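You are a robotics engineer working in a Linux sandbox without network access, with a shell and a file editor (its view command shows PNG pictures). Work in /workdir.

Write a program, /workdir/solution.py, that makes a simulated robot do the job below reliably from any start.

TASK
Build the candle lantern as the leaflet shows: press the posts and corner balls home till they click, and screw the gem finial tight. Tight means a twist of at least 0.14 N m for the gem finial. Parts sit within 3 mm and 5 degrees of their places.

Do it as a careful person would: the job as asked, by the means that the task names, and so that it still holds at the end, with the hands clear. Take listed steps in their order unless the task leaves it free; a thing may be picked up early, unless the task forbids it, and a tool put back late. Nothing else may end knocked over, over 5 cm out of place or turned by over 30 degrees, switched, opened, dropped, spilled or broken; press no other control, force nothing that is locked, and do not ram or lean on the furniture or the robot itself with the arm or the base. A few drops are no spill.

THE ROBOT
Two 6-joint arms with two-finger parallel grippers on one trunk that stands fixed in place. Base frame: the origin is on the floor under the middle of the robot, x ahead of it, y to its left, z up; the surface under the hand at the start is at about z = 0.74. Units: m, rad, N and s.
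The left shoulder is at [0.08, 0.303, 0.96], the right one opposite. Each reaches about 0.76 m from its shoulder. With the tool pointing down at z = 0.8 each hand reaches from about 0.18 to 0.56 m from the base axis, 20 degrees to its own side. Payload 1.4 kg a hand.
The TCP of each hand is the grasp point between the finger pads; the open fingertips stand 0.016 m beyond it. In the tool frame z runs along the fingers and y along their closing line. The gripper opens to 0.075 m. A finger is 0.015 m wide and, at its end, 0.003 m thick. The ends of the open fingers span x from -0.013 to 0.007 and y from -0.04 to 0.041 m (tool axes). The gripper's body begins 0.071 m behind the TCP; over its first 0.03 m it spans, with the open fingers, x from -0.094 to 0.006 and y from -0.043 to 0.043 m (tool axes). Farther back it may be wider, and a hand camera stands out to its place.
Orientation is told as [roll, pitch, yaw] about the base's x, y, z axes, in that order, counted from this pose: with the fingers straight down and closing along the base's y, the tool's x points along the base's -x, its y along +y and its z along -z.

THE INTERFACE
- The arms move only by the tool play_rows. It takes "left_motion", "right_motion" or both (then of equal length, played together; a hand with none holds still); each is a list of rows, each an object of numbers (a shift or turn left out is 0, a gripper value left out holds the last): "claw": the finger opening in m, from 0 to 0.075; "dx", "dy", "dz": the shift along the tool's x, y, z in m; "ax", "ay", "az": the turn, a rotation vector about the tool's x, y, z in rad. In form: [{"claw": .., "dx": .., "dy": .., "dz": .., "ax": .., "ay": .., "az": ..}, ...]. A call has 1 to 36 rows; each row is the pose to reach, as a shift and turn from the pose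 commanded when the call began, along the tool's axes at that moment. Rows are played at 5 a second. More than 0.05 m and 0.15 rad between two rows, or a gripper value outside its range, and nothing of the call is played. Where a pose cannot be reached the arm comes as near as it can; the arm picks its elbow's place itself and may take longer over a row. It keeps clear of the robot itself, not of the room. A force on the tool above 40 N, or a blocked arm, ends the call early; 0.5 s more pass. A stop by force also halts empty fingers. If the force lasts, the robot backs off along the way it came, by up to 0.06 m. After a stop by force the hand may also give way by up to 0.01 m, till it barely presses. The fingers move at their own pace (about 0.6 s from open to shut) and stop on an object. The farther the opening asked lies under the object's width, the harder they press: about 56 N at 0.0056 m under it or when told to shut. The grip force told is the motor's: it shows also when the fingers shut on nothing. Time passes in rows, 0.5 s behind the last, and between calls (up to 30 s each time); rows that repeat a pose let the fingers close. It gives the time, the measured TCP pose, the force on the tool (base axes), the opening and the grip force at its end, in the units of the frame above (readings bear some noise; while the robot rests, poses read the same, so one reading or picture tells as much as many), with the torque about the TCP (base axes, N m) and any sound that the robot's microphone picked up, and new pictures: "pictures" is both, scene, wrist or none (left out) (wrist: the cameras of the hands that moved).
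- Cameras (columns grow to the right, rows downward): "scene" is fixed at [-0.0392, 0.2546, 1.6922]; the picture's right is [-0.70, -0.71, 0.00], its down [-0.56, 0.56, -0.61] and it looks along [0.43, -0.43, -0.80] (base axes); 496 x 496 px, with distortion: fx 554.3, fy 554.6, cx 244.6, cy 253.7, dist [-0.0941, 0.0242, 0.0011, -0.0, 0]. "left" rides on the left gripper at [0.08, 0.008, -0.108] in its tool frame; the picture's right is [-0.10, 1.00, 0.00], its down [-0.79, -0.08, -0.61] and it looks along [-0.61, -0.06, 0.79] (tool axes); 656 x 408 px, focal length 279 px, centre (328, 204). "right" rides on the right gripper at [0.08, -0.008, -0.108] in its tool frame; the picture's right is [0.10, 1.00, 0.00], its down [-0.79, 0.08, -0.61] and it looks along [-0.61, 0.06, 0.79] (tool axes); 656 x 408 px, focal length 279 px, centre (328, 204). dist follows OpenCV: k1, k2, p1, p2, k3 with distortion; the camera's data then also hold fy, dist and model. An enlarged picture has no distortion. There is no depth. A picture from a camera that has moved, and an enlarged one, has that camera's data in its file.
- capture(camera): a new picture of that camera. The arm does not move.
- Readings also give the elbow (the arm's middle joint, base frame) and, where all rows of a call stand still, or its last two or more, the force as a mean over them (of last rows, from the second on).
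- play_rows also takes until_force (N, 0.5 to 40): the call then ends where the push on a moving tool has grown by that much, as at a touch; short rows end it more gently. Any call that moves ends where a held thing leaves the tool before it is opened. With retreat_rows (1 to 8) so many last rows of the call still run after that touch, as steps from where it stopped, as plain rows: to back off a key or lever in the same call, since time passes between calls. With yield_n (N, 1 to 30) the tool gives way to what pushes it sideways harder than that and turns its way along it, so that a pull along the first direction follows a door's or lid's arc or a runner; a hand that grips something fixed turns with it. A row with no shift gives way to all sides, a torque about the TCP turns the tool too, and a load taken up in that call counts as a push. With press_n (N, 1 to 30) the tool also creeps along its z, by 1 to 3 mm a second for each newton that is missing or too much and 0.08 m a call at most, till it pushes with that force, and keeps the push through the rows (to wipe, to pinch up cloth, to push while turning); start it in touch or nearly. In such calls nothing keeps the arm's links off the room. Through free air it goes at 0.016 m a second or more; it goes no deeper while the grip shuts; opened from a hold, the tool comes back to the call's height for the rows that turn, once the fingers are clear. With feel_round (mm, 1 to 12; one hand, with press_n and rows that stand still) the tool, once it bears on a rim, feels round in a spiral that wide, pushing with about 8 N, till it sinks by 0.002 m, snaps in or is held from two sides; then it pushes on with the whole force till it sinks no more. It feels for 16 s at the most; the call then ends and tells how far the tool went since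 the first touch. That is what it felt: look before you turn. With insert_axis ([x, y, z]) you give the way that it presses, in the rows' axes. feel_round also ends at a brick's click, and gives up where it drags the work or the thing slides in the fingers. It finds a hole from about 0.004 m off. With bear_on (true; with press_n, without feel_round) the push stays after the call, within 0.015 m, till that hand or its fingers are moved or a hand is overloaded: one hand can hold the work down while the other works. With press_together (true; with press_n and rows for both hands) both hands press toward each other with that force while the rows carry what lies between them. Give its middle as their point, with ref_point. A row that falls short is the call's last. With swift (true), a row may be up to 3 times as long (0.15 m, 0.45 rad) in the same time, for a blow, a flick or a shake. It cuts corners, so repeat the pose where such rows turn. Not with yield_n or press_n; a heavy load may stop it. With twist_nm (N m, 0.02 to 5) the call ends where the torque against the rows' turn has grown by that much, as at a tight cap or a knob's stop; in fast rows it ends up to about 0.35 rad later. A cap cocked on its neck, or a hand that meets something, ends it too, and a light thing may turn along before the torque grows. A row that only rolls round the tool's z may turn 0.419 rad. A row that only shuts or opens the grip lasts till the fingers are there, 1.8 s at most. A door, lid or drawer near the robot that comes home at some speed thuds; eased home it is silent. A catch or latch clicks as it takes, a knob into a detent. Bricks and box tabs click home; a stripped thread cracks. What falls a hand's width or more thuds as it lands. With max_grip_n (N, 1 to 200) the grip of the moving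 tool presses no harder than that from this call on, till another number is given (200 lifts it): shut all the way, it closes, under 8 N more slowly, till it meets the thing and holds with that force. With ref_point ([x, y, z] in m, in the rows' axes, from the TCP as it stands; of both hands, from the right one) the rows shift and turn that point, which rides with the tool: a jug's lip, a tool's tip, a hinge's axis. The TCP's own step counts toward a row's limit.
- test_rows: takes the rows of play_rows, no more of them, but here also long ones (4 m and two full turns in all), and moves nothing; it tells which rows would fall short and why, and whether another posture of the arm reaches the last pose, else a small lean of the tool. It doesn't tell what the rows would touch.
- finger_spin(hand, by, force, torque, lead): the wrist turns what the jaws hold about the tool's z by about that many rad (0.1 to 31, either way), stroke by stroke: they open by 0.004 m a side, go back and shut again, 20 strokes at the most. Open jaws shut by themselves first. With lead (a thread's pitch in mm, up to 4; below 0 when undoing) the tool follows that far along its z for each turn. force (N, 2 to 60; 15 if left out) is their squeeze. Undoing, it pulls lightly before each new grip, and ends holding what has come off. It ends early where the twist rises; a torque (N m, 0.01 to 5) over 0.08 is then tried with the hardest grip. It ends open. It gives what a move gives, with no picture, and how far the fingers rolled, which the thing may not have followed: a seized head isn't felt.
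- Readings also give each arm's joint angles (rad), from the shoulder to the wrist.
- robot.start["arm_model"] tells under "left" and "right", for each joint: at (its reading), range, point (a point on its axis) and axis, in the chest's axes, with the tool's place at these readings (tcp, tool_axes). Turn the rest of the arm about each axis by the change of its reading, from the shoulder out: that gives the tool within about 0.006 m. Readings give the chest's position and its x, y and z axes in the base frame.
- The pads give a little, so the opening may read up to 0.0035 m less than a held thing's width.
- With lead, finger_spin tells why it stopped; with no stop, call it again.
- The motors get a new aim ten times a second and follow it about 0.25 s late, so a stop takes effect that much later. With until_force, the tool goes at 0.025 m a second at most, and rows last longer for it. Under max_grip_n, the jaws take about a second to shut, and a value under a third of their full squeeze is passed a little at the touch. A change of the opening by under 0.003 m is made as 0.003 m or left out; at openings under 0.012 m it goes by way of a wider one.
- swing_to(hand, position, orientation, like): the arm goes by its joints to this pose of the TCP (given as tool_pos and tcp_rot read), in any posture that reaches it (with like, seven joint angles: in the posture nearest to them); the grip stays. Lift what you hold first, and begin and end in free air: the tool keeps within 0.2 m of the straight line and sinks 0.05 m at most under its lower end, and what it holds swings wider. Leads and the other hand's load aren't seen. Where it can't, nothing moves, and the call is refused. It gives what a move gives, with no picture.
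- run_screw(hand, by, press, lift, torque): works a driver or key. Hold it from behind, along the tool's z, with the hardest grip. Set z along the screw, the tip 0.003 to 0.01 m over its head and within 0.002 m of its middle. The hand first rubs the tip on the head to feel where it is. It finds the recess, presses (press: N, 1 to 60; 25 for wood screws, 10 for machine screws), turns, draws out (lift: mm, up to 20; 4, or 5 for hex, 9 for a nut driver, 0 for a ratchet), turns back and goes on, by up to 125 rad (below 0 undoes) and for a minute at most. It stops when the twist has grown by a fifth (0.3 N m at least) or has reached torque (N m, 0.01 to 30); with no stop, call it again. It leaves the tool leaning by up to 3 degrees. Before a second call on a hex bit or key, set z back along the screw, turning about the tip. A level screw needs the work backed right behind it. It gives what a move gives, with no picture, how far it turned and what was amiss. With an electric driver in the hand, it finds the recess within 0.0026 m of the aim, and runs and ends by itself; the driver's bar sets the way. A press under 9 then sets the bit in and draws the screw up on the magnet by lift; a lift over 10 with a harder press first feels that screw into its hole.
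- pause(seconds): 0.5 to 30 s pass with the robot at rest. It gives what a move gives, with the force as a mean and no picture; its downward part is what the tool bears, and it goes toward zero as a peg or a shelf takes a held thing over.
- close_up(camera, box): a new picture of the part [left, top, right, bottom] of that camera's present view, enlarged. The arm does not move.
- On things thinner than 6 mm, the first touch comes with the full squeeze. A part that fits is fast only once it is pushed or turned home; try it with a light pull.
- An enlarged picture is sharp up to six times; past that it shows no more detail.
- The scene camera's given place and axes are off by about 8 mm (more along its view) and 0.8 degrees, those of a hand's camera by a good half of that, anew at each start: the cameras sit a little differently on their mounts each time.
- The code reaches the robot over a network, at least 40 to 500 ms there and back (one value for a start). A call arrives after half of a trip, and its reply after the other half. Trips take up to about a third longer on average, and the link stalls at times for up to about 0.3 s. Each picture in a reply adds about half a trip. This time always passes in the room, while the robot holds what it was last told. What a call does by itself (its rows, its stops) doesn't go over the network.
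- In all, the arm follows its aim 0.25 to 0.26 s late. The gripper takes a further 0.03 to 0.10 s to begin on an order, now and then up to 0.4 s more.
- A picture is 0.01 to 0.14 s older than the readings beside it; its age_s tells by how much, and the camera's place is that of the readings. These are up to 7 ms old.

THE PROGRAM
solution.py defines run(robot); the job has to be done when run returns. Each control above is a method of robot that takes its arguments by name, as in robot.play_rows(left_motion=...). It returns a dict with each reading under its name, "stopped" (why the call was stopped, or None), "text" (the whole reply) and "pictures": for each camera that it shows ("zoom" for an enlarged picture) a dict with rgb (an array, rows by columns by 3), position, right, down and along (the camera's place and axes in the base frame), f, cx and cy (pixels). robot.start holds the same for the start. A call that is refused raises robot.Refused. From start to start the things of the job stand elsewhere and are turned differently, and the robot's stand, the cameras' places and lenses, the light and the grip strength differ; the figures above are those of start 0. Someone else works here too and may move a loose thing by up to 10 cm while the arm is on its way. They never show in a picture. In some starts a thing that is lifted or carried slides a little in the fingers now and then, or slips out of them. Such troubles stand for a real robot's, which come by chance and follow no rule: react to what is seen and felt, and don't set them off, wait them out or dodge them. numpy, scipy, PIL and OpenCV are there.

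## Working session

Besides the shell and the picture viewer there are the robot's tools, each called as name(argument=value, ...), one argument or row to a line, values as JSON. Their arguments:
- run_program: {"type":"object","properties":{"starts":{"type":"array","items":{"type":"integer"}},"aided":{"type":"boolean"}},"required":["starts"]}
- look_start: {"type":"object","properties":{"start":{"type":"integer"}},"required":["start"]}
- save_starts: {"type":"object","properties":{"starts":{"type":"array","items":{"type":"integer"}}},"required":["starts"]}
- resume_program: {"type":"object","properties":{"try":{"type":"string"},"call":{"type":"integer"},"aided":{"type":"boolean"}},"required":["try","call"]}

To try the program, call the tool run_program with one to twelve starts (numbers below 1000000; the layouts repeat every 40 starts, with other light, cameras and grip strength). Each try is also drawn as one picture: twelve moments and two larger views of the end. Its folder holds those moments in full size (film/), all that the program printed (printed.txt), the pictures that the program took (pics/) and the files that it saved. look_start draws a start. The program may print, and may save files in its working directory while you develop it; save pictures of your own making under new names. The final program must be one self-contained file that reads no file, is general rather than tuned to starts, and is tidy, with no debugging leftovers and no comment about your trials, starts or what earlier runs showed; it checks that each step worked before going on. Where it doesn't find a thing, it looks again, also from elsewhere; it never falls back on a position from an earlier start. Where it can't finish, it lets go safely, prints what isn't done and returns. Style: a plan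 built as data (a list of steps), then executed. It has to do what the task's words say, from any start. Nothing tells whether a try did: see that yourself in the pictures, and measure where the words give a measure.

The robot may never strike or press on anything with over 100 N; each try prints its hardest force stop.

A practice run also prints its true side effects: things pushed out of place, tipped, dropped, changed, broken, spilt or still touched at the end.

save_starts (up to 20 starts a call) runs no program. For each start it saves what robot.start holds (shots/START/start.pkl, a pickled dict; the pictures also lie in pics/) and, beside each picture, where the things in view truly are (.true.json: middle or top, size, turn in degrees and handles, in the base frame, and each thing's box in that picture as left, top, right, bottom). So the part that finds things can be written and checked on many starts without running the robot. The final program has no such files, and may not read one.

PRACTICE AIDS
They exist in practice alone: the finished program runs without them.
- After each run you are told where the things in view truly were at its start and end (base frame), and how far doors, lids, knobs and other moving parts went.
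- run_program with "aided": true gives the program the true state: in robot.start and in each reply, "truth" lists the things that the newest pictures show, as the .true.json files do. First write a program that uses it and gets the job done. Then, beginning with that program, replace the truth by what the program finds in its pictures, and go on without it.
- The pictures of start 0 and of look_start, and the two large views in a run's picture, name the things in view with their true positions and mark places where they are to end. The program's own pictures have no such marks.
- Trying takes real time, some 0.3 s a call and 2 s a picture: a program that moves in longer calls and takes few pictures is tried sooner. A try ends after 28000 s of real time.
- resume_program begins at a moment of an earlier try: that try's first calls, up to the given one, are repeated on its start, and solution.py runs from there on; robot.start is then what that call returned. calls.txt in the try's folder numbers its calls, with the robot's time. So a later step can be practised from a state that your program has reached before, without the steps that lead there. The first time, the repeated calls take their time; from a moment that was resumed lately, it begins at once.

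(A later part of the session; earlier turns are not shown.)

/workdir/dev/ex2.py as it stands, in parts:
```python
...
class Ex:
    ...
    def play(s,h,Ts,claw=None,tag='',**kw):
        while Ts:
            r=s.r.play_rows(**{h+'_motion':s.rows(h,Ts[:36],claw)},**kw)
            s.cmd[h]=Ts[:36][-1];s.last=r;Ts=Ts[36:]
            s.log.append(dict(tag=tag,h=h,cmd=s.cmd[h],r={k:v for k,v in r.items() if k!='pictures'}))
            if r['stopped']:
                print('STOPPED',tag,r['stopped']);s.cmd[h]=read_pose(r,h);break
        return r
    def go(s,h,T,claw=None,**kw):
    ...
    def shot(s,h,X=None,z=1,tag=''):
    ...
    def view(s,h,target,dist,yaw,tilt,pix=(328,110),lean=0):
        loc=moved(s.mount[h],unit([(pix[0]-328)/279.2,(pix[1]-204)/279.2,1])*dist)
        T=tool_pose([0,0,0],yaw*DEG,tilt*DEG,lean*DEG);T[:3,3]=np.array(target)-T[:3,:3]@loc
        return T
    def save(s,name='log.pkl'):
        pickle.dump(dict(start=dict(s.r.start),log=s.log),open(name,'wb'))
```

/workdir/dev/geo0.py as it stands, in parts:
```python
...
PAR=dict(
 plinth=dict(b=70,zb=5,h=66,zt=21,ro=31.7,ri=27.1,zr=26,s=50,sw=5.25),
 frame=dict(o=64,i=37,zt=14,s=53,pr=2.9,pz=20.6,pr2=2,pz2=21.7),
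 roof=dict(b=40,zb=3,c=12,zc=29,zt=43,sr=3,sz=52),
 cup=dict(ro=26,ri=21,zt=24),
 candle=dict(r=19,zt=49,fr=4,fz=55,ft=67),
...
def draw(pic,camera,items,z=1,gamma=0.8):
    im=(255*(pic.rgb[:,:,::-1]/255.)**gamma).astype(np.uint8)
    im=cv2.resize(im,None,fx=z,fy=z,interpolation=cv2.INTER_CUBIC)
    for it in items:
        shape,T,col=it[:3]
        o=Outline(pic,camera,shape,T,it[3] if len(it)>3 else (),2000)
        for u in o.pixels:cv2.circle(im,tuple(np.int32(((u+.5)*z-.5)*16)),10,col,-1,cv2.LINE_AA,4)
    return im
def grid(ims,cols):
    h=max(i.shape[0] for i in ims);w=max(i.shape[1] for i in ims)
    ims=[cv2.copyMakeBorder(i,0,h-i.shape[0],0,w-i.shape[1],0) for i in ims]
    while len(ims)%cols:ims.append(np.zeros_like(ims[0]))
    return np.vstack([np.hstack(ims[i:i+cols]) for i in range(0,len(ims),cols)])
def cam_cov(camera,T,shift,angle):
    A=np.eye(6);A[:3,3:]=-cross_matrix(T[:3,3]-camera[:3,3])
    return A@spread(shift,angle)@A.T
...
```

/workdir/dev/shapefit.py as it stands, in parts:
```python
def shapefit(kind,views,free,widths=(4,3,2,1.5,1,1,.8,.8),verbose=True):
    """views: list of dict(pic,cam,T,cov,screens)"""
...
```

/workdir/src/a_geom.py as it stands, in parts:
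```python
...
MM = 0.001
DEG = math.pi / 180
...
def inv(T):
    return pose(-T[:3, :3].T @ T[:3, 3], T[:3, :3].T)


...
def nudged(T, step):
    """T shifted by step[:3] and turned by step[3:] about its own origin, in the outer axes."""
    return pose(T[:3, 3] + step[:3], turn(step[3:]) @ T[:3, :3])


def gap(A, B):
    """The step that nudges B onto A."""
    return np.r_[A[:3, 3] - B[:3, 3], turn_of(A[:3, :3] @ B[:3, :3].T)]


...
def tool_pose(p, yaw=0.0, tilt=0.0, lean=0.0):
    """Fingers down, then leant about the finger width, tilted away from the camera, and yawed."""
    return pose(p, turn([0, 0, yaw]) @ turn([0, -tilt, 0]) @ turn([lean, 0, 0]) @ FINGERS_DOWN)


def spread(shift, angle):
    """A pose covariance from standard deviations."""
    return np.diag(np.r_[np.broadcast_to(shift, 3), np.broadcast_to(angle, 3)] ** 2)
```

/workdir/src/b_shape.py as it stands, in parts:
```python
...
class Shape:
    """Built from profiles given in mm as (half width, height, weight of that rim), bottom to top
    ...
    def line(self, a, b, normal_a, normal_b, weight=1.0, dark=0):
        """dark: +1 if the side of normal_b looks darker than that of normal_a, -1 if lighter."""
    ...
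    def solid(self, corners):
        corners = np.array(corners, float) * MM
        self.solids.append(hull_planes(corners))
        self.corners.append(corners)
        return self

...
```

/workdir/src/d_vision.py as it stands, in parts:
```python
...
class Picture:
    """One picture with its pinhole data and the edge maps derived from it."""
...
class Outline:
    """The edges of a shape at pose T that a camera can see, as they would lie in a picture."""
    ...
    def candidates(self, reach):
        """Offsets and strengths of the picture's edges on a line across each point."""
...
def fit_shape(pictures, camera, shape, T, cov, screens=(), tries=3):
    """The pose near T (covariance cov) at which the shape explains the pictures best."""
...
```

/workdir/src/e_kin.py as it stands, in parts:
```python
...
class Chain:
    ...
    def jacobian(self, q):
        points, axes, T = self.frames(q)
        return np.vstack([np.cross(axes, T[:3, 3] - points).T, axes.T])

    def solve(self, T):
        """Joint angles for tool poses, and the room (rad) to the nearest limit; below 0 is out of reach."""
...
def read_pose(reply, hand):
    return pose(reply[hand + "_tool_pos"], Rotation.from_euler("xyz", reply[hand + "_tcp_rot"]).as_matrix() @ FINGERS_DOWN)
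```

View /workdir/tmp/a.png

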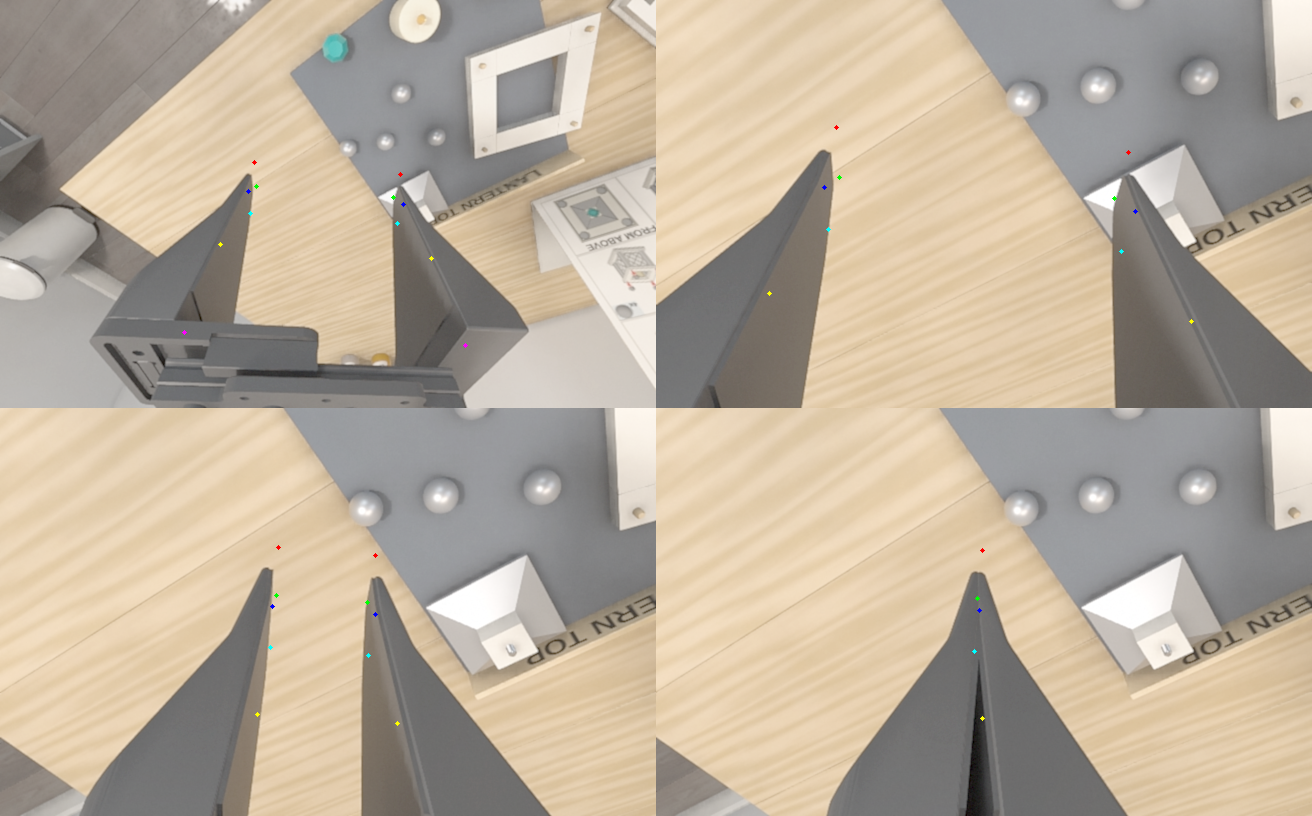

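```bash
cd /workdir && cat > dev/e6.py <<'E'
def run(robot):
    x=Ex(robot)
    x.go('left',tool_pose([.27,.33,1.02],-.3))
    C=np.array([.38,-.1,1.0])
    x.go('right',tool_pose(C,0))
    T=x.view('left',C+[0,0,.03],.30,-80,50,(328,110));print(T[:3,3],x.k['left'].solve(T))
    x.go('left',T)
    for yaw,op in((10,.075),(10,0.),(55,.075),(100,.075),(100,0.),(100,.025),(-35,.075),(-80,.075)):
        x.go('right',tool_pose(C,yaw*DEG),claw=op);x.play('right',[x.cmd['right']]*3,claw=op)
        x.shot('left',tag='hand');x.shot('left',C+[0,0,.03],2.5,tag='hand')
    x.save()
E
cat src/a_geom.py src/e_kin.py dev/ex2.py dev/e6.py > solution.py
python3 - <<'E'
import pickle
for f in('src/a_geom.py','src/e_kin.py','dev/ex2.py'):exec(open('/workdir/'+f).read())
class R:start=pickle.load(open('/workdir/shots/3/start.pkl','rb'))
x=Ex(R);C=np.array([.38,-.1,1.0])
T=x.view('left',C+[0,0,.03],.30,-80,50,(328,110));print(T[:3,3],x.k['left'].solve(T))
for yaw in(10,55,100,-35,-80):print(x.k['right'].solve(tool_pose(C,yaw*DEG)))
E
```

```text
[0.356 0.044 1.129] (array([-0.517,  0.103,  1.273,  1.115,  0.631,  0.661]), np.float64(0.4206093692955022))
(array([ 0.519,  0.629,  0.914,  1.599, -0.   ,  0.345]), np.float64(-0.06277772751182176))
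(array([ 0.6  ,  0.627,  0.916,  1.598, -0.   , -0.36 ]), np.float64(-0.06180093763040717))
(array([ 0.662,  0.51 ,  1.103,  1.529, -0.   , -1.084]), np.float64(0.0064518750883586495))
(array([ 0.456,  0.513,  1.098,  1.531, -0.   ,  1.067]), np.float64(0.004743138701758465))
(array([ 0.446,  0.361,  1.317,  1.463, -0.   ,  1.842]), np.float64(0.07284125647138384))
```

```bash
cd /workdir && sed -i 's/C=np.array(\[.38,-.1,1.0\])/C=np.array([.35,-.14,.96])/; s/,.30,-80,50,(328,110))/,.36,-80,50,(328,130))/' dev/e6.py && cat src/a_geom.py src/e_kin.py dev/ex2.py dev/e6.py > solution.py
```

```text
(no output)
```

run_program(
  starts=[3],
)

```text
start 3: the program ran to its end; ended at 36 s after 35 calls; force stops 0; side effects: none; picture: runs/008_start3/film.png
truly, at the start (base frame, m): lantern plinth middle [0.377, -0.105, 0.753], turned 30.0 degrees; mirror pane middle [0.25, 0.169, 0.797], turned -90.0 degrees; lattice pane middle [0.318, 0.169, 0.797], turned -90.0 degrees; lattice pane middle [0.386, 0.17, 0.797], turned -90.0 degrees; lattice pane middle [0.454, 0.171, 0.797], turned -90.0 degrees; candle cup middle [0.248, -0.285, 0.76], turned -147.0 degrees; battery candle middle [0.241, -0.382, 0.781], turned -22.0 degrees; top frame middle [0.39, -0.297, 0.759], turned 76.0 degrees; lantern roof middle [0.463, -0.474, 0.774], turned -89.0 degrees; grooved post middle [0.253, 0.049, 0.808], turned -90.0 degrees; grooved post middle [0.321, 0.049, 0.808], turned -90.0 degrees; grooved post middle [0.389, 0.05, 0.808], turned -90.0 degrees; grooved post middle [0.457, 0.051, 0.808], turned -90.0 degrees; gem finial middle [0.221, -0.462, 0.76], turned -90.0 degrees; corner ball middle [0.35, -0.465, 0.758], turned 141.0 degrees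; corner ball middle [0.305, -0.422, 0.758], turned -80.0 degrees
truly, at the end (base frame, m): lantern plinth middle [0.377, -0.105, 0.753], turned 30.0 degrees; mirror pane middle [0.25, 0.169, 0.797], turned -90.0 degrees; lattice pane middle [0.318, 0.169, 0.797], turned -90.0 degrees; lattice pane middle [0.386, 0.17, 0.797], turned -90.0 degrees; lattice pane middle [0.454, 0.171, 0.797], turned -90.0 degrees; candle cup middle [0.248, -0.285, 0.76], turned -147.0 degrees; battery candle middle [0.241, -0.382, 0.781], turned -22.0 degrees; top frame middle [0.39, -0.297, 0.759], turned 76.0 degrees; lantern roof middle [0.463, -0.474, 0.774], turned -89.0 degrees; grooved post middle [0.253, 0.049, 0.808], turned -90.0 degrees; grooved post middle [0.321, 0.049, 0.808], turned -90.0 degrees; grooved post middle [0.389, 0.05, 0.808], turned -90.0 degrees; grooved post middle [0.457, 0.051, 0.808], turned -90.0 degrees; gem finial middle [0.221, -0.462, 0.76], turned -90.0 degrees; corner ball middle [0.35, -0.465, 0.758], turned 141.0 degrees; corner ball middle [0.305, -0.422, 0.758], turned -80.0 degrees
[0.319 0.067 1.088] (array([-0.509, -0.117,  1.663,  0.95 ,  0.636,  0.668]), np.float64(0.5858654913521544))
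```

```bash
cd /workdir && cat > dev/t8.py <<'E'
import pickle,time
for f in('src/a_geom.py','src/b_shape.py','src/d_vision.py','src/e_kin.py','dev/geo0.py'):exec(open(f).read())
D=pickle.load(open(f'runs/008_start3/log.pkl','rb'))
E=[e for e in D['log'] if 'pic' in e]
g=lambda e:(255*(e['pic']['rgb'][:,:,::-1]/255.)**.5).astype(np.uint8)
cv2.imwrite('tmp/a.png',grid([g(E[i]) for i in (0,1,3,5,7,9,11,15,6)],3))
E
python3 dev/t8.py
```

```text
(no output)
```

View /workdir/tmp/a.png

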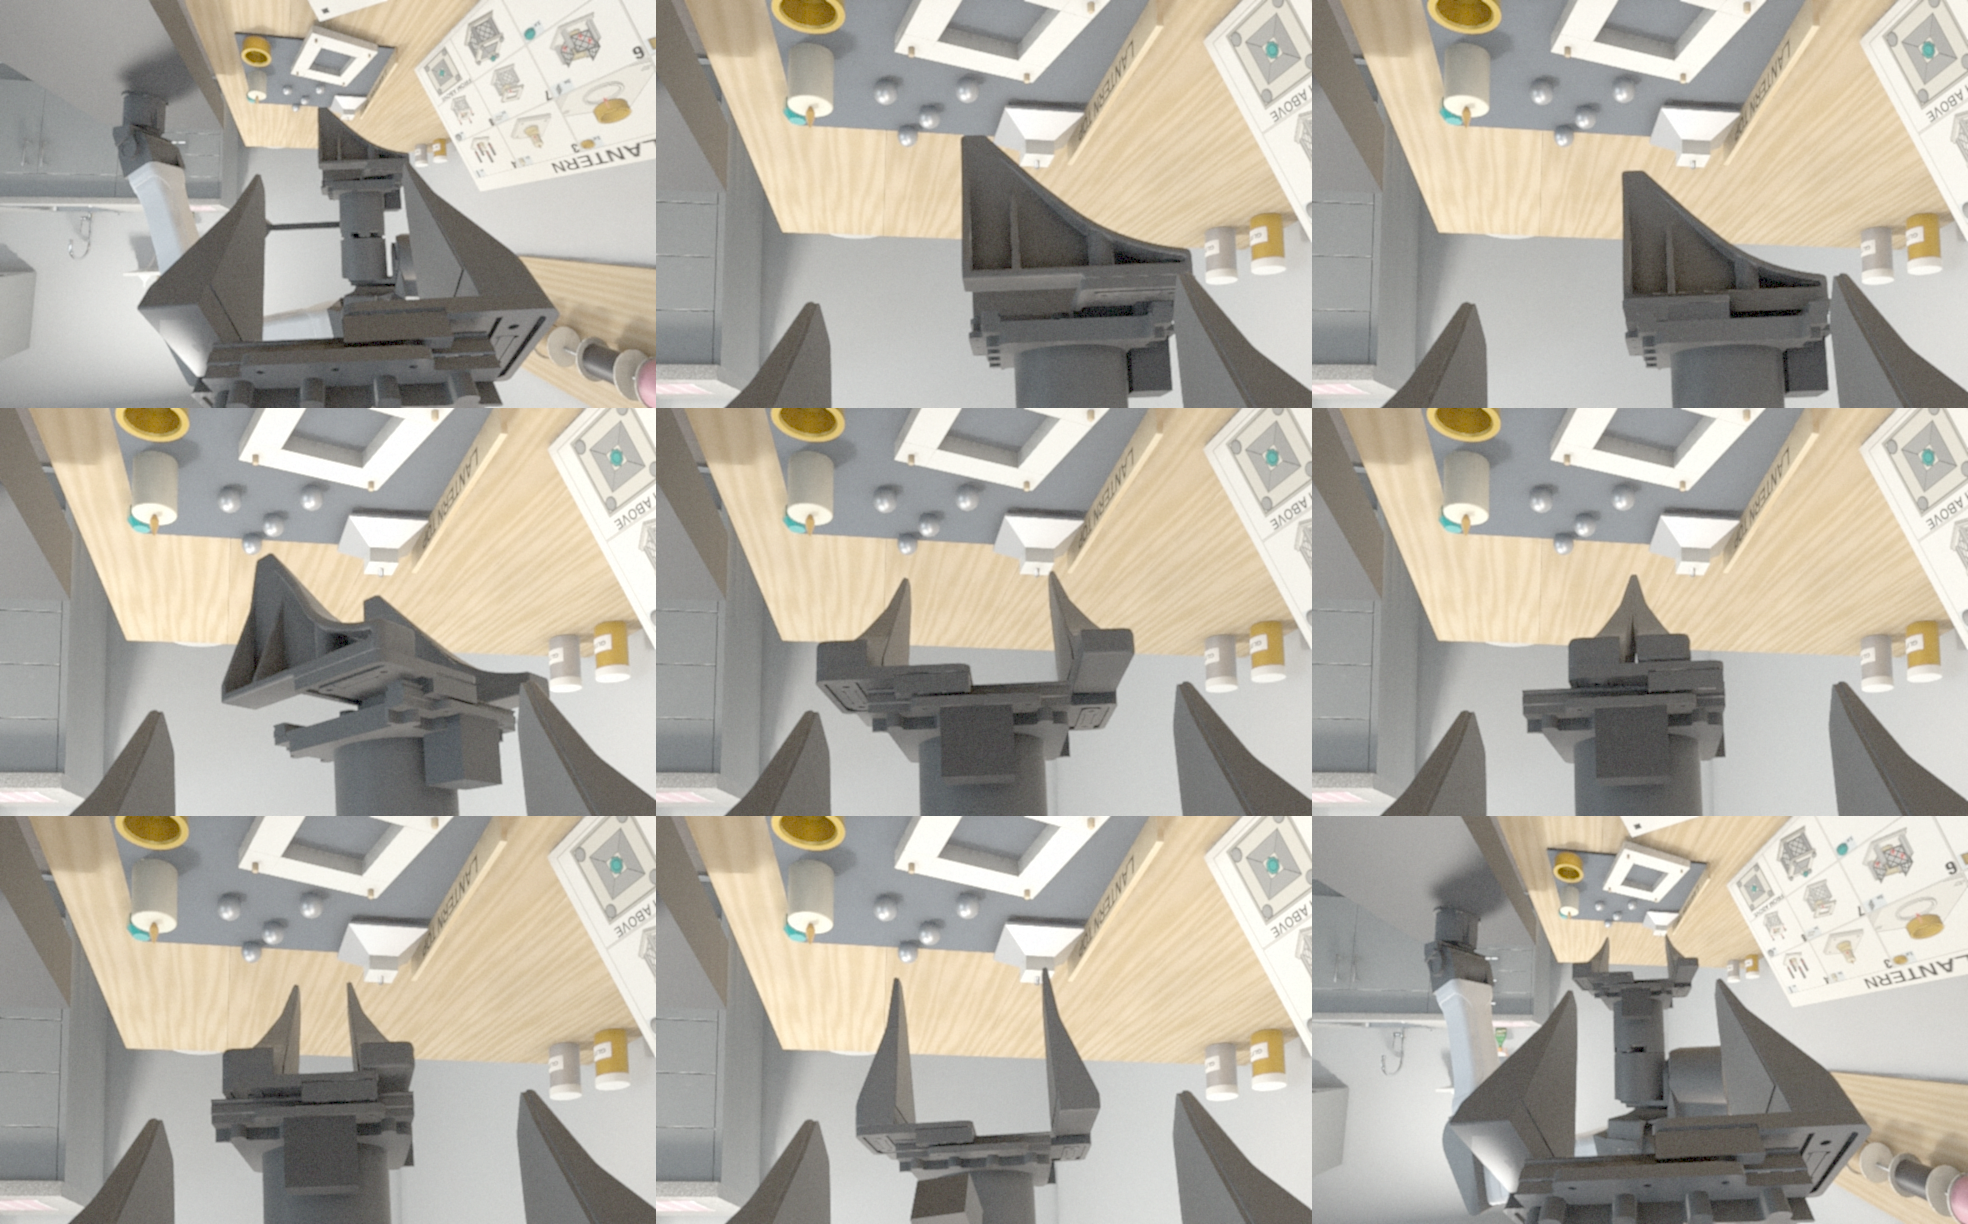

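```bash
cd /workdir
cat >> dev/geo0.py <<'E'
PAR['fingers']=dict(w=0,xf=6,zt=8,t0=2.5,zk=-14,tk=8,zb=-45,tb=22,g0=0,gk=0.5,gb=2,xb=-4,xb2=-33,zb2=-20,g2=0.5,xf2=6)
make0=make
def make(kind,**k):
    if kind!='fingers':return make0(kind,**k)
    p=type('P',(),{**PAR[kind],**k});s=Shape()
    for side in(1,-1):
        m=np.array([1,side,1]);o=np.array([0,side*p.w/2,0]);X,Y,Z=np.eye(3)
        def L(a,b,na,nb,w=1):s.line(np.array(a)*m+o,np.array(b)*m+o,np.array(na)*m,np.array(nb)*m,w)
        xk=p.xf+(p.xf2-p.xf)*.4
        L([p.xf,p.g0,p.zt],[p.xf,p.t0,p.zt],X,Z,3)
        L([p.xf,p.t0,p.zt],[xk,p.tk,p.zk],X,Y)
        L([xk,p.tk,p.zk],[p.xf2,p.tb,p.zb],X,Y)
        L([p.xf,p.g0,p.zt],[xk,p.gk,p.zk],X,-Y,.3)
        L([xk,p.gk,p.zk],[p.xf2,p.gb,p.zb],X,-Y,.3)
        L([p.xb,p.g0,p.zt],[p.xb2,p.g2,p.zb2],-Y,Z-X,1)
        L([p.xb,p.g0,p.zt],[p.xf,p.g0,p.zt],-Y,Z,1)
        s.solid(np.array([[x,y,z] for x,ys,z in((p.xf,(p.g0,p.t0),p.zt),(p.xb,(p.g0,p.t0),p.zt),(xk,(p.gk,p.tk),p.zk),(p.xb2,(p.g2,p.tk),p.zb2),(p.xf2,(p.gb,p.tb),p.zb),(-50,(p.gb,p.tb),p.zb)) for y in ys])*m+o)
    return s
E
cat > dev/t9.py <<'E'
import pickle,time
for f in('src/a_geom.py','src/b_shape.py','src/d_vision.py','src/e_kin.py','dev/geo0.py'):exec(open(f).read())
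G=[]
for st in(2,3,18):
  D=pickle.load(open(f'runs/007_start{st}/log.pkl','rb'))
  for h in('left','right'):
    E=[e for e in D['log'] if 'pic' in e and e['tag']=='fingers' and e['h']==h][1::2]
    V=[]
    for e in E:
        pic=Picture(e['pic']);V.append(dict(pic=pic,cam=inv(read_pose(e['r'],h))@pic.read_pose,w=e['r'][h+'_opening']/MM))
    cov=cam_cov(V[0]['cam'],np.eye(4),4*MM,.6*DEG)
    f=fit_shape([V[0]['pic']],V[0]['cam'],make('fingers',w=V[0]['w']),np.eye(4),cov)
    G.append(dict(V=V,T=f.T,cov=cov,T0=np.eye(4)));print(st,h,f.support,gap(f.T,np.eye(4))/[MM,MM,MM,DEG,DEG,DEG],[v['w'] for v in V])
D=pickle.load(open(f'runs/008_start3/log.pkl','rb'))
for e in [e for e in D['log'] if 'pic' in e][1::2]:
    pic=Picture(e['pic']);cam=inv(read_pose(e['r'],'right'))@pic.read_pose;w=e['r']['right_opening']/MM;cov=spread(15*MM,4*DEG)
    f=fit_shape([pic],cam,make('fingers',w=w),np.eye(4),cov)
    print('side',f.support,gap(f.T,np.eye(4))/[MM,MM,MM,DEG,DEG,DEG])
    G.append(dict(V=[dict(pic=pic,cam=cam,w=w)],T=f.T,cov=cov,T0=np.eye(4)))
par=dict(PAR['fingers']);free=['t0','zk','tk','tb','g0','gk','gb','xb','xb2','g2','xf2']
use=G[:6]
for w in(8,6,4,3,2,1.5,1,1,.8,.8):
    H=np.eye(len(free))*1e-1;b=np.zeros(len(free));keep=[];sup=[]
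    for g in use:
        K=np.linalg.inv(g['cov']);A=K.copy();B=np.zeros((6,len(free)));a=-K@gap(g['T'],g['T0'])
        for v in g['V']:
            o=Outline(v['pic'],v['cam'],make('fingers',**{**par,'w':v['w']}),g['T'],(),3000);Dm=[]
            for n in free:
                o2=Outline(v['pic'],v['cam'],make('fingers',**{**par,'w':v['w'],n:par[n]+1e-4}),g['T'],(),3000)
                pp=o2.pixels if len(o2.points)==len(o.points) else o2.pixels[np.argmin(((o.pixels[:,None]-o2.pixels[None])**2).sum(2),1)]
                x=((pp-o.pixels)*o.normals).sum(1)/1e-4;x[np.abs(x)>100]=0;Dm.append(x)
            Dm=np.array(Dm).T
            off,st=o.candidates(16);m=st*np.exp(-.5*off**2/w**2);sh=m/(m.sum(1,keepdims=True)+.15)
            tr=o.weights*sh.sum(1)/2;t=(sh*off).sum(1)/np.maximum(sh.sum(1),1e-9)
            A+=o.jacobian.T*tr@o.jacobian;B+=o.jacobian.T*tr@Dm;a+=o.jacobian.T@(tr*t);H+=Dm.T*tr@Dm;b+=Dm.T@(tr*t);sup.append(o.weights@m.max(1)/o.weights.sum())
        H-=B.T@np.linalg.solve(A,B);b-=B.T@np.linalg.solve(A,a);keep.append((g,A,B,a))
    d=np.linalg.solve(H,b)
    for n,x in zip(free,d):par[n]+=x
    for g,A,B,a in keep:g['T']=nudged(g['T'],np.linalg.solve(A,a-B@d))
    print('sup %.2f'%np.mean(sup),{n:round(float(par[n]),1) for n in free})
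for g in use:print(gap(g['T'],np.eye(4))/[MM,MM,MM,DEG,DEG,DEG])
ims=[]
for g in G[6:]:
    v=g['V'][0];g['T']=fit_shape([v['pic']],v['cam'],make('fingers',**{**par,'w':v['w']}),g['T'],spread(4*MM,2*DEG)).T
for g,v in [(G[3],G[3]['V'][i]) for i in(0,2,3)]+[(G[i],G[i]['V'][0]) for i in(7,8,13)]:
    ims.append(draw(v['pic'],v['cam'],[(make('fingers',**{**par,'w':v['w']}),g['T'],(0,0,255))],1,.5))
cv2.imwrite('tmp/a.png',grid(ims,2))
E
python3 dev/t9.py
```

```text
2 left 0.5055696082835685 [ 8.827 -0.457  5.575 -0.322  3.001 -0.086] [74.89999999999999, 49.9, 25.0, 0.0]
2 right 0.47635087956111866 [-3.165  5.669  9.714 -0.108  1.993  0.52 ] [74.89999999999999, 49.9, 25.0, 0.0]
3 left 0.45601106293556026 [-1.102  2.181 10.133 -0.342  3.262  0.201] [75.0, 50.099999999999994, 24.9, 0.0]
3 right 0.4736242653092338 [-3.725 -0.808  3.105 -0.75   0.977  0.504] [75.0, 50.099999999999994, 24.9, 0.0]
18 left 0.5070376954952364 [-3.189 -2.233 10.11  -0.132  2.876  0.534] [75.0, 50.0, 25.0, 0.0]
18 right 0.49578709261724685 [-0.06   5.043  8.73  -0.944  2.151 -0.341] [75.0, 50.0, 25.0, 0.0]
side 0.708886215495093 [ 4.399  0.375  0.264 -0.005 -3.015  4.73 ]
side 0.7764535859191646 [ 2.574 -1.216 -3.978 -0.036 -3.035  4.573]
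side 0.663900103507983 [ -7.712   7.988 -26.293   1.504  -1.939   5.61 ]
side 0.6989447131714577 [ 19.187   2.758 -15.242   1.707   5.094   1.593]
side 0.25991655979394823 [  5.018 -19.67  -14.035   1.007  -0.425  -0.757]
side 0.6868248934424475 [ 12.148   2.698 -20.081   2.957   4.107   0.805]
side 0.49996678041679116 [ -1.062  -7.644 -17.043   1.911  -2.306  -0.654]
side 0.7029215461292077 [-15.828  -5.657 -15.     -1.667   3.646   1.265]
sup 0.75 {'t0': 2.1, 'zk': -18.3, 'tk': 7.3, 'tb': 18.0, 'g0': 0.2, 'gk': 0.4, 'gb': 1.6, 'xb': -6.8, 'xb2': -32.2, 'g2': 0.9, 'xf2': 7.4}
sup 0.77 {'t0': 2.1, 'zk': -19.9, 'tk': 7.0, 'tb': 16.6, 'g0': 0.1, 'gk': 0.3, 'gb': 1.4, 'xb': -7.3, 'xb2': -33.1, 'g2': 1.1, 'xf2': 8.3}
sup 0.76 {'t0': 2.2, 'zk': -20.2, 'tk': 6.9, 'tb': 16.1, 'g0': -0.0, 'gk': 0.4, 'gb': 1.3, 'xb': -7.2, 'xb2': -32.2, 'g2': 1.0, 'xf2': 8.6}
sup 0.76 {'t0': 2.3, 'zk': -20.1, 'tk': 6.8, 'tb': 16.0, 'g0': -0.1, 'gk': 0.3, 'gb': 1.3, 'xb': -7.0, 'xb2': -31.2, 'g2': 0.7, 'xf2': 8.7}
sup 0.72 {'t0': 2.4, 'zk': -20.0, 'tk': 6.8, 'tb': 16.0, 'g0': -0.1, 'gk': 0.3, 'gb': 1.3, 'xb': -6.7, 'xb2': -30.8, 'g2': 0.6, 'xf2': 8.7}
sup 0.67 {'t0': 2.4, 'zk': -20.0, 'tk': 6.8, 'tb': 16.0, 'g0': -0.1, 'gk': 0.3, 'gb': 1.3, 'xb': -6.6, 'xb2': -30.6, 'g2': 0.6, 'xf2': 8.6}
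sup 0.57 {'t0': 2.6, 'zk': -20.3, 'tk': 6.9, 'tb': 15.8, 'g0': -0.0, 'gk': 0.4, 'gb': 1.2, 'xb': -6.4, 'xb2': -29.8, 'g2': 0.6, 'xf2': 8.9}
sup 0.59 {'t0': 2.7, 'zk': -20.6, 'tk': 7.1, 'tb': 15.7, 'g0': 0.0, 'gk': 0.4, 'gb': 1.1, 'xb': -6.3, 'xb2': -29.4, 'g2': 0.6, 'xf2': 9.0}
sup 0.55 {'t0': 2.8, 'zk': -20.8, 'tk': 7.2, 'tb': 15.6, 'g0': 0.1, 'gk': 0.4, 'gb': 1.1, 'xb': -6.2, 'xb2': -29.1, 'g2': 0.6, 'xf2': 9.1}
sup 0.56 {'t0': 2.8, 'zk': -20.8, 'tk': 7.2, 'tb': 15.5, 'g0': 0.1, 'gk': 0.5, 'gb': 1.1, 'xb': -6.2, 'xb2': -29.0, 'g2': 0.6, 'xf2': 9.2}
[ 8.689 -0.422  5.902  0.215  0.362  0.185]
[-3.398  5.114 13.422 -0.765  0.088 -0.321]
[-0.875  2.249 10.881  0.127  0.455  0.515]
[-3.932 -0.912  5.211  0.26  -0.001  0.201]
[-2.776 -2.432 11.029  0.154 -0.126  0.217]
[ 0.097  5.29   9.057 -0.299  0.383 -0.02 ]
```

View /workdir/tmp/a.png

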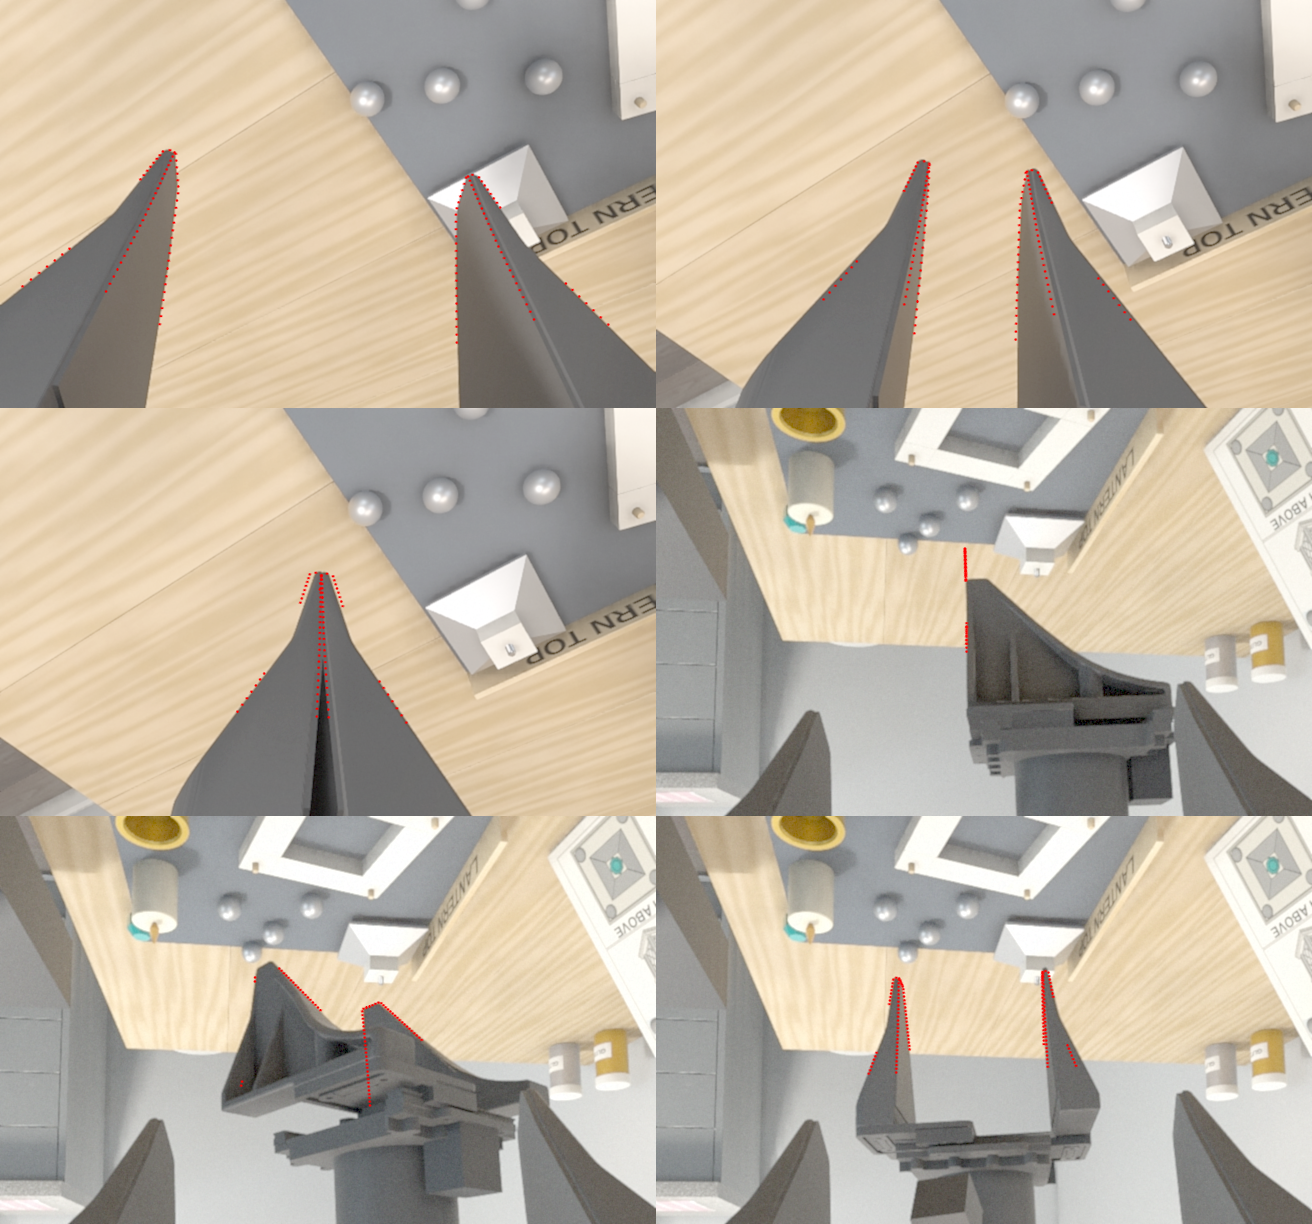

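```bash
cd /workdir && python3 - <<'E'
s=open('dev/geo0.py').read()
s=s.replace("PAR['fingers']=dict(w=0,xf=6,zt=8,t0=2.5,zk=-14,tk=8,zb=-45,tb=22,g0=0,gk=0.5,gb=2,xb=-4,xb2=-33,zb2=-20,g2=0.5,xf2=6)","PAR['fingers']=dict(w=0,xf=5.6,zt=16,t0=2,zk=-13,tk=7,zb=-40,tb=16.5,g0=0,gk=0.4,gb=1.2,xb=-6,xb2=-29,zb2=-12,g2=0.5,xf2=8)")
i=s.index("        s.solid(np.array([[x,y,z] for x,ys,z in((p.xf,(p.g0")
s=s[:i]+"    return s\n"
open('dev/geo0.py','w').write(s)
s=open('dev/t9.py').read()
s=s.replace("free=['t0','zk','tk','tb','g0','gk','gb','xb','xb2','g2','xf2']","free=['t0','zk','tk','tb','g0','gk','gb','xb','xb2','g2','xf2']")
s=s.replace("for w in(8,6,4,3,2,1.5,1,1,.8,.8):","for w in(4,3,2,1.5,1,1,.8,.8,.8,.8):")
s+='''
R=[]
for st in range(20):
    S=pickle.load(open(f'shots/{st}/start.pkl','rb'))
    for h in('left','right'):
        pic=Picture(S['pictures'][h]);cam=inv(read_pose(S,h))@pic.read_pose
        f=fit_shape([pic],cam,make('fingers',**{**par,'w':S[h+'_opening']/MM}),np.eye(4),cam_cov(cam,np.eye(4),4*MM,.5*DEG))
        R.append(np.r_[f.support,gap(f.T,np.eye(4))/[MM,MM,MM,DEG,DEG,DEG]])
R=np.array(R);print(R[:,0]);print(R.mean(0),R.std(0),R[::2].mean(0),R[1::2].mean(0))
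'''
open('dev/t9.py','w').write(s)
E
python3 dev/t9.py | tail -22
```

```text
side 0.615955147659704 [ 32.704   4.186 -23.933   2.605  -3.769   4.43 ]
side 0.6268020436437929 [ -3.244 -10.4   -20.105   6.292  -6.226   0.945]
side 0.8161600110403281 [-14.476  -5.707 -18.968  -0.915 -11.61    1.239]
sup 0.76 {'t0': 2.3, 'zk': -12.6, 'tk': 6.9, 'tb': 16.7, 'g0': 0.0, 'gk': 0.4, 'gb': 1.3, 'xb': -6.7, 'xb2': -32.8, 'g2': 1.0, 'xf2': 8.3}
sup 0.75 {'t0': 2.4, 'zk': -12.4, 'tk': 6.9, 'tb': 16.8, 'g0': -0.0, 'gk': 0.4, 'gb': 1.4, 'xb': -7.2, 'xb2': -32.8, 'g2': 1.0, 'xf2': 8.4}
sup 0.70 {'t0': 2.4, 'zk': -12.3, 'tk': 6.8, 'tb': 17.0, 'g0': -0.1, 'gk': 0.4, 'gb': 1.4, 'xb': -7.2, 'xb2': -31.9, 'g2': 0.8, 'xf2': 8.3}
sup 0.65 {'t0': 2.5, 'zk': -12.2, 'tk': 6.9, 'tb': 17.1, 'g0': -0.1, 'gk': 0.3, 'gb': 1.4, 'xb': -7.1, 'xb2': -31.3, 'g2': 0.7, 'xf2': 8.2}
sup 0.56 {'t0': 2.6, 'zk': -12.5, 'tk': 6.9, 'tb': 16.8, 'g0': -0.0, 'gk': 0.4, 'gb': 1.3, 'xb': -6.9, 'xb2': -30.5, 'g2': 0.6, 'xf2': 8.5}
sup 0.58 {'t0': 2.8, 'zk': -12.7, 'tk': 7.0, 'tb': 16.7, 'g0': 0.0, 'gk': 0.4, 'gb': 1.2, 'xb': -6.7, 'xb2': -30.0, 'g2': 0.6, 'xf2': 8.6}
sup 0.53 {'t0': 2.8, 'zk': -12.9, 'tk': 7.2, 'tb': 16.6, 'g0': 0.1, 'gk': 0.4, 'gb': 1.2, 'xb': -6.6, 'xb2': -29.5, 'g2': 0.6, 'xf2': 8.8}
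sup 0.54 {'t0': 2.9, 'zk': -12.9, 'tk': 7.2, 'tb': 16.6, 'g0': 0.1, 'gk': 0.5, 'gb': 1.2, 'xb': -6.5, 'xb2': -29.3, 'g2': 0.6, 'xf2': 8.8}
sup 0.55 {'t0': 2.9, 'zk': -12.9, 'tk': 7.2, 'tb': 16.6, 'g0': 0.1, 'gk': 0.5, 'gb': 1.2, 'xb': -6.5, 'xb2': -29.1, 'g2': 0.5, 'xf2': 8.9}
sup 0.55 {'t0': 2.9, 'zk': -12.8, 'tk': 7.2, 'tb': 16.6, 'g0': 0.1, 'gk': 0.5, 'gb': 1.2, 'xb': -6.4, 'xb2': -29.0, 'g2': 0.5, 'xf2': 8.8}
[ 8.88  -0.426 -1.762  0.189  0.202  0.146]
[-3.216  5.024  5.8   -0.777 -0.074 -0.341]
[-0.74   2.266  3.322  0.159  0.256  0.517]
[-3.744 -0.886 -2.465  0.231 -0.179  0.156]
[-2.6   -2.433  3.459  0.202 -0.271  0.186]
[ 0.222  5.265  1.438 -0.303  0.233 -0.06 ]
[0.801 0.757 0.865 0.714 0.83  0.722 0.607 0.748 0.801 0.76  0.772 0.803 0.796 0.823 0.809 0.739 0.767 0.776 0.762 0.801 0.715 0.784 0.825 0.78  0.879 0.815 0.861 0.724 0.793 0.828 0.822 0.758 0.834
 0.678 0.867 0.709 0.806 0.673 0.821 0.77 ]
[ 0.78  -1.208  0.124 -0.344 -0.07   0.096  0.045] [0.056 4.378 2.48  4.114 0.342 0.218 0.233] [ 0.802 -0.981  0.01  -0.348  0.133  0.118  0.167] [ 0.758 -1.435  0.238 -0.341 -0.273  0.074 -0.077]
```

View /workdir/tmp/a.png

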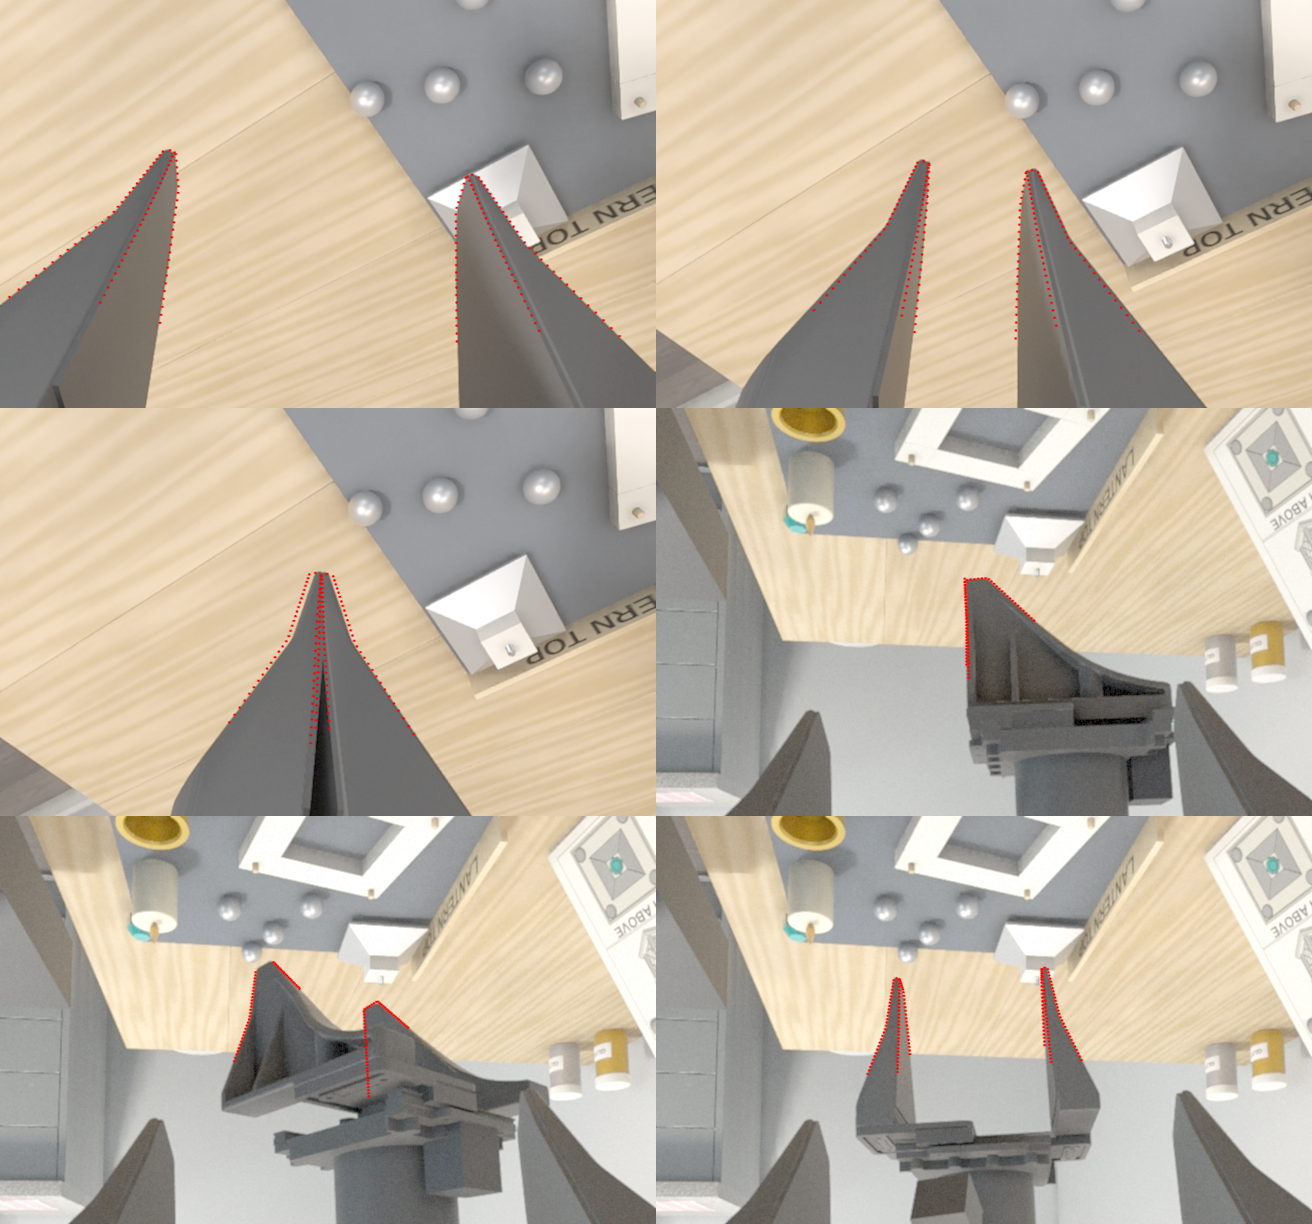

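```bash
cd /workdir && sed -i "s/and e\['h'\]==h\]\[1::2\]/and e['h']==h][1:6:2]/; s/for i in(0,2,3)/for i in(0,1,2)/; s/^R=\[\]/raise SystemExit\nR=[]/" dev/t9.py && python3 dev/t9.py | tail -8; python3 - <<'E'
import pickle,numpy as np,cv2
D=pickle.load(open('/workdir/runs/004_start0/log.pkl','rb'))
print(type(D),D.keys() if isinstance(D,dict) else len(D))
L=D['log'] if isinstance(D,dict) else D
print(L[0].keys() if isinstance(L[0],dict) else L[0])
print([(i,e.get('tag')) for i,e in enumerate(L) if 'pic' in e or 'rgb' in e])
E
cat dev/t3.py dev/t2.py
```

```text
sup 0.76 {'t0': 2.8, 'zk': -11.0, 'tk': 7.6, 'tb': 19.7, 'g0': 0.0, 'gk': 0.8, 'gb': 2.7, 'xb': -6.5, 'xb2': -30.3, 'g2': 0.7, 'xf2': 5.8}
sup 0.76 {'t0': 2.8, 'zk': -11.0, 'tk': 7.6, 'tb': 19.7, 'g0': 0.0, 'gk': 0.8, 'gb': 2.7, 'xb': -6.5, 'xb2': -30.3, 'g2': 0.7, 'xf2': 5.8}
[ 9.275 -0.483 -2.419 -0.177  0.159  0.045]
[-2.86   5.126  5.213 -0.356 -0.122 -0.109]
[-0.439  2.247  2.861  0.036  0.138  0.49 ]
[-3.433 -0.802 -2.849  0.491 -0.262  0.29 ]
[-2.286 -2.491  2.922 -0.07  -0.216  0.03 ]
[0.587 5.382 0.834 0.125 0.16  0.18 ]
<class 'dict'> dict_keys(['start', 'log'])
dict_keys(['tag', 'h', 'cmd', 'r'])
[(3, 'plinth'), (4, 'plinth'), (8, 'plinth'), (9, 'plinth'), (13, 'frame'), (14, 'frame'), (18, 'frame'), (19, 'frame'), (23, 'roof'), (24, 'roof'), (28, 'roof'), (29, 'roof'), (33, 'candle'), (34, 'candle'), (38, 'cup'), (39, 'cup'), (43, 'ball'), (44, 'ball'), (48, 'finial'), (49, 'finial'), (53, 'post'), (54, 'post'), (58, 'post'), (59, 'post'), (64, 'pane'), (65, 'pane'), (69, 'pane'), (70, 'pane')]
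import pickle,time
for f in('src/a_geom.py','src/b_shape.py','src/d_vision.py','src/e_kin.py','dev/geo0.py','dev/shapefit.py'):exec(open(f).read())
D=pickle.load(open('runs/007_start3/log.pkl','rb'))
tr={t['name']:t for t in D['start']['truth']}
PAR['plinth'].update(s=50.5);PAR['frame'].update(s=51)
ims=[]
for kind,name,free in(('plinth','lantern plinth','zb h zt ro ri zr s sw'),('frame','top frame','i zt s pr pz pr2 pz2')):
    t=tr[name];T=pose([*t['centre'][:2],t['foot_top_z'][0]])@yawed(t['yaw']*DEG);views=[];s=make(kind)
    for e in [e for e in D['log'] if 'pic' in e and e['tag']==kind][::2]:
        pic=Picture(e['pic']);cam=pic.read_pose;cov=cam_cov(cam,T,5*MM,2.5*DEG)
        f=fit_shape([pic],cam,s,T,cov)
        if f.support>.35:views.append(dict(pic=pic,cam=cam,T=f.T,T0=T,cov=cov))
    print(len(views))
    par=shapefit(kind,views,free.split())
    ims+=[draw(v['pic'],v['cam'],[(make(kind,**par),v['T'],(0,0,255))]) for v in views[:9:3]]
cv2.imwrite('tmp/a.png',grid(ims,3))
import pickle
for f in('src/a_geom.py','src/e_kin.py'):exec(open(f).read())
np.set_printoptions(suppress=True,linewidth=200,precision=4)
for s in (0,3,8):
  st=pickle.load(open(f'shots/{s}/start.pkl','rb'))
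  for h in('left','right'):
    c=Chain(st['arm_model'][h],np.array(st['chest position']));T=read_pose(st,h);q,room=c.solve(T)
    print(h,c.base,np.array([c.offset,c.upper,c.fore,c.link,c.crook]),c.hand,q-np.array(st['arm_model'][h]['at'])[[0,1,3,4,5,6]]*([-1,1,1,1,-1,-1] if h=='left' else 1),np.abs(gap(c.tool(q),T)).max())
    p=st['pictures'][h];C=pose(p['position'],np.array([p['right'],p['down'],p['along']]).T);M=inv(T)@C;print('   cam',M[:3,3],turn_of(M[:3,:3]),p['f'],p['rgb'].shape)
q=np.array([.3,.5,1.2,.7,.4,-1]);print(c.solve(c.tool(q)));J=c.jacobian(q)
print(np.abs(np.array([gap(c.tool(q+1e-6*e),c.tool(q))/1e-6 for e in np.eye(6)]).T-J).max())
```

```bash
cd /workdir && sed -i "s/^PAR\['fingers'\]=.*/PAR['fingers']=dict(w=0,xf=5.6,zt=16,t0=2.8,zk=-11,tk=7.6,zb=-40,tb=19.7,g0=0,gk=0.8,gb=2.7,xb=-6.5,xb2=-30.3,zb2=-12,g2=0.7,xf2=5.8)/" dev/geo0.py && cat > dev/t10.py <<'E'
import pickle,time
for f in('src/a_geom.py','src/b_shape.py','src/d_vision.py','src/e_kin.py','dev/geo0.py','dev/shapefit.py'):exec(open(f).read())
D=pickle.load(open('runs/004_start0/log.pkl','rb'));L=D['log']
g=lambda e:(255*(e['pic']['rgb'][:,:,::-1]/255.)**.75).astype(np.uint8)
cv2.imwrite('tmp/a.png',grid([g(L[i]) for i in (24,29,34,39,44,49,54,58,65,70,64,69)],3))
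E
python3 dev/t10.py
```

```text
(no output)
```

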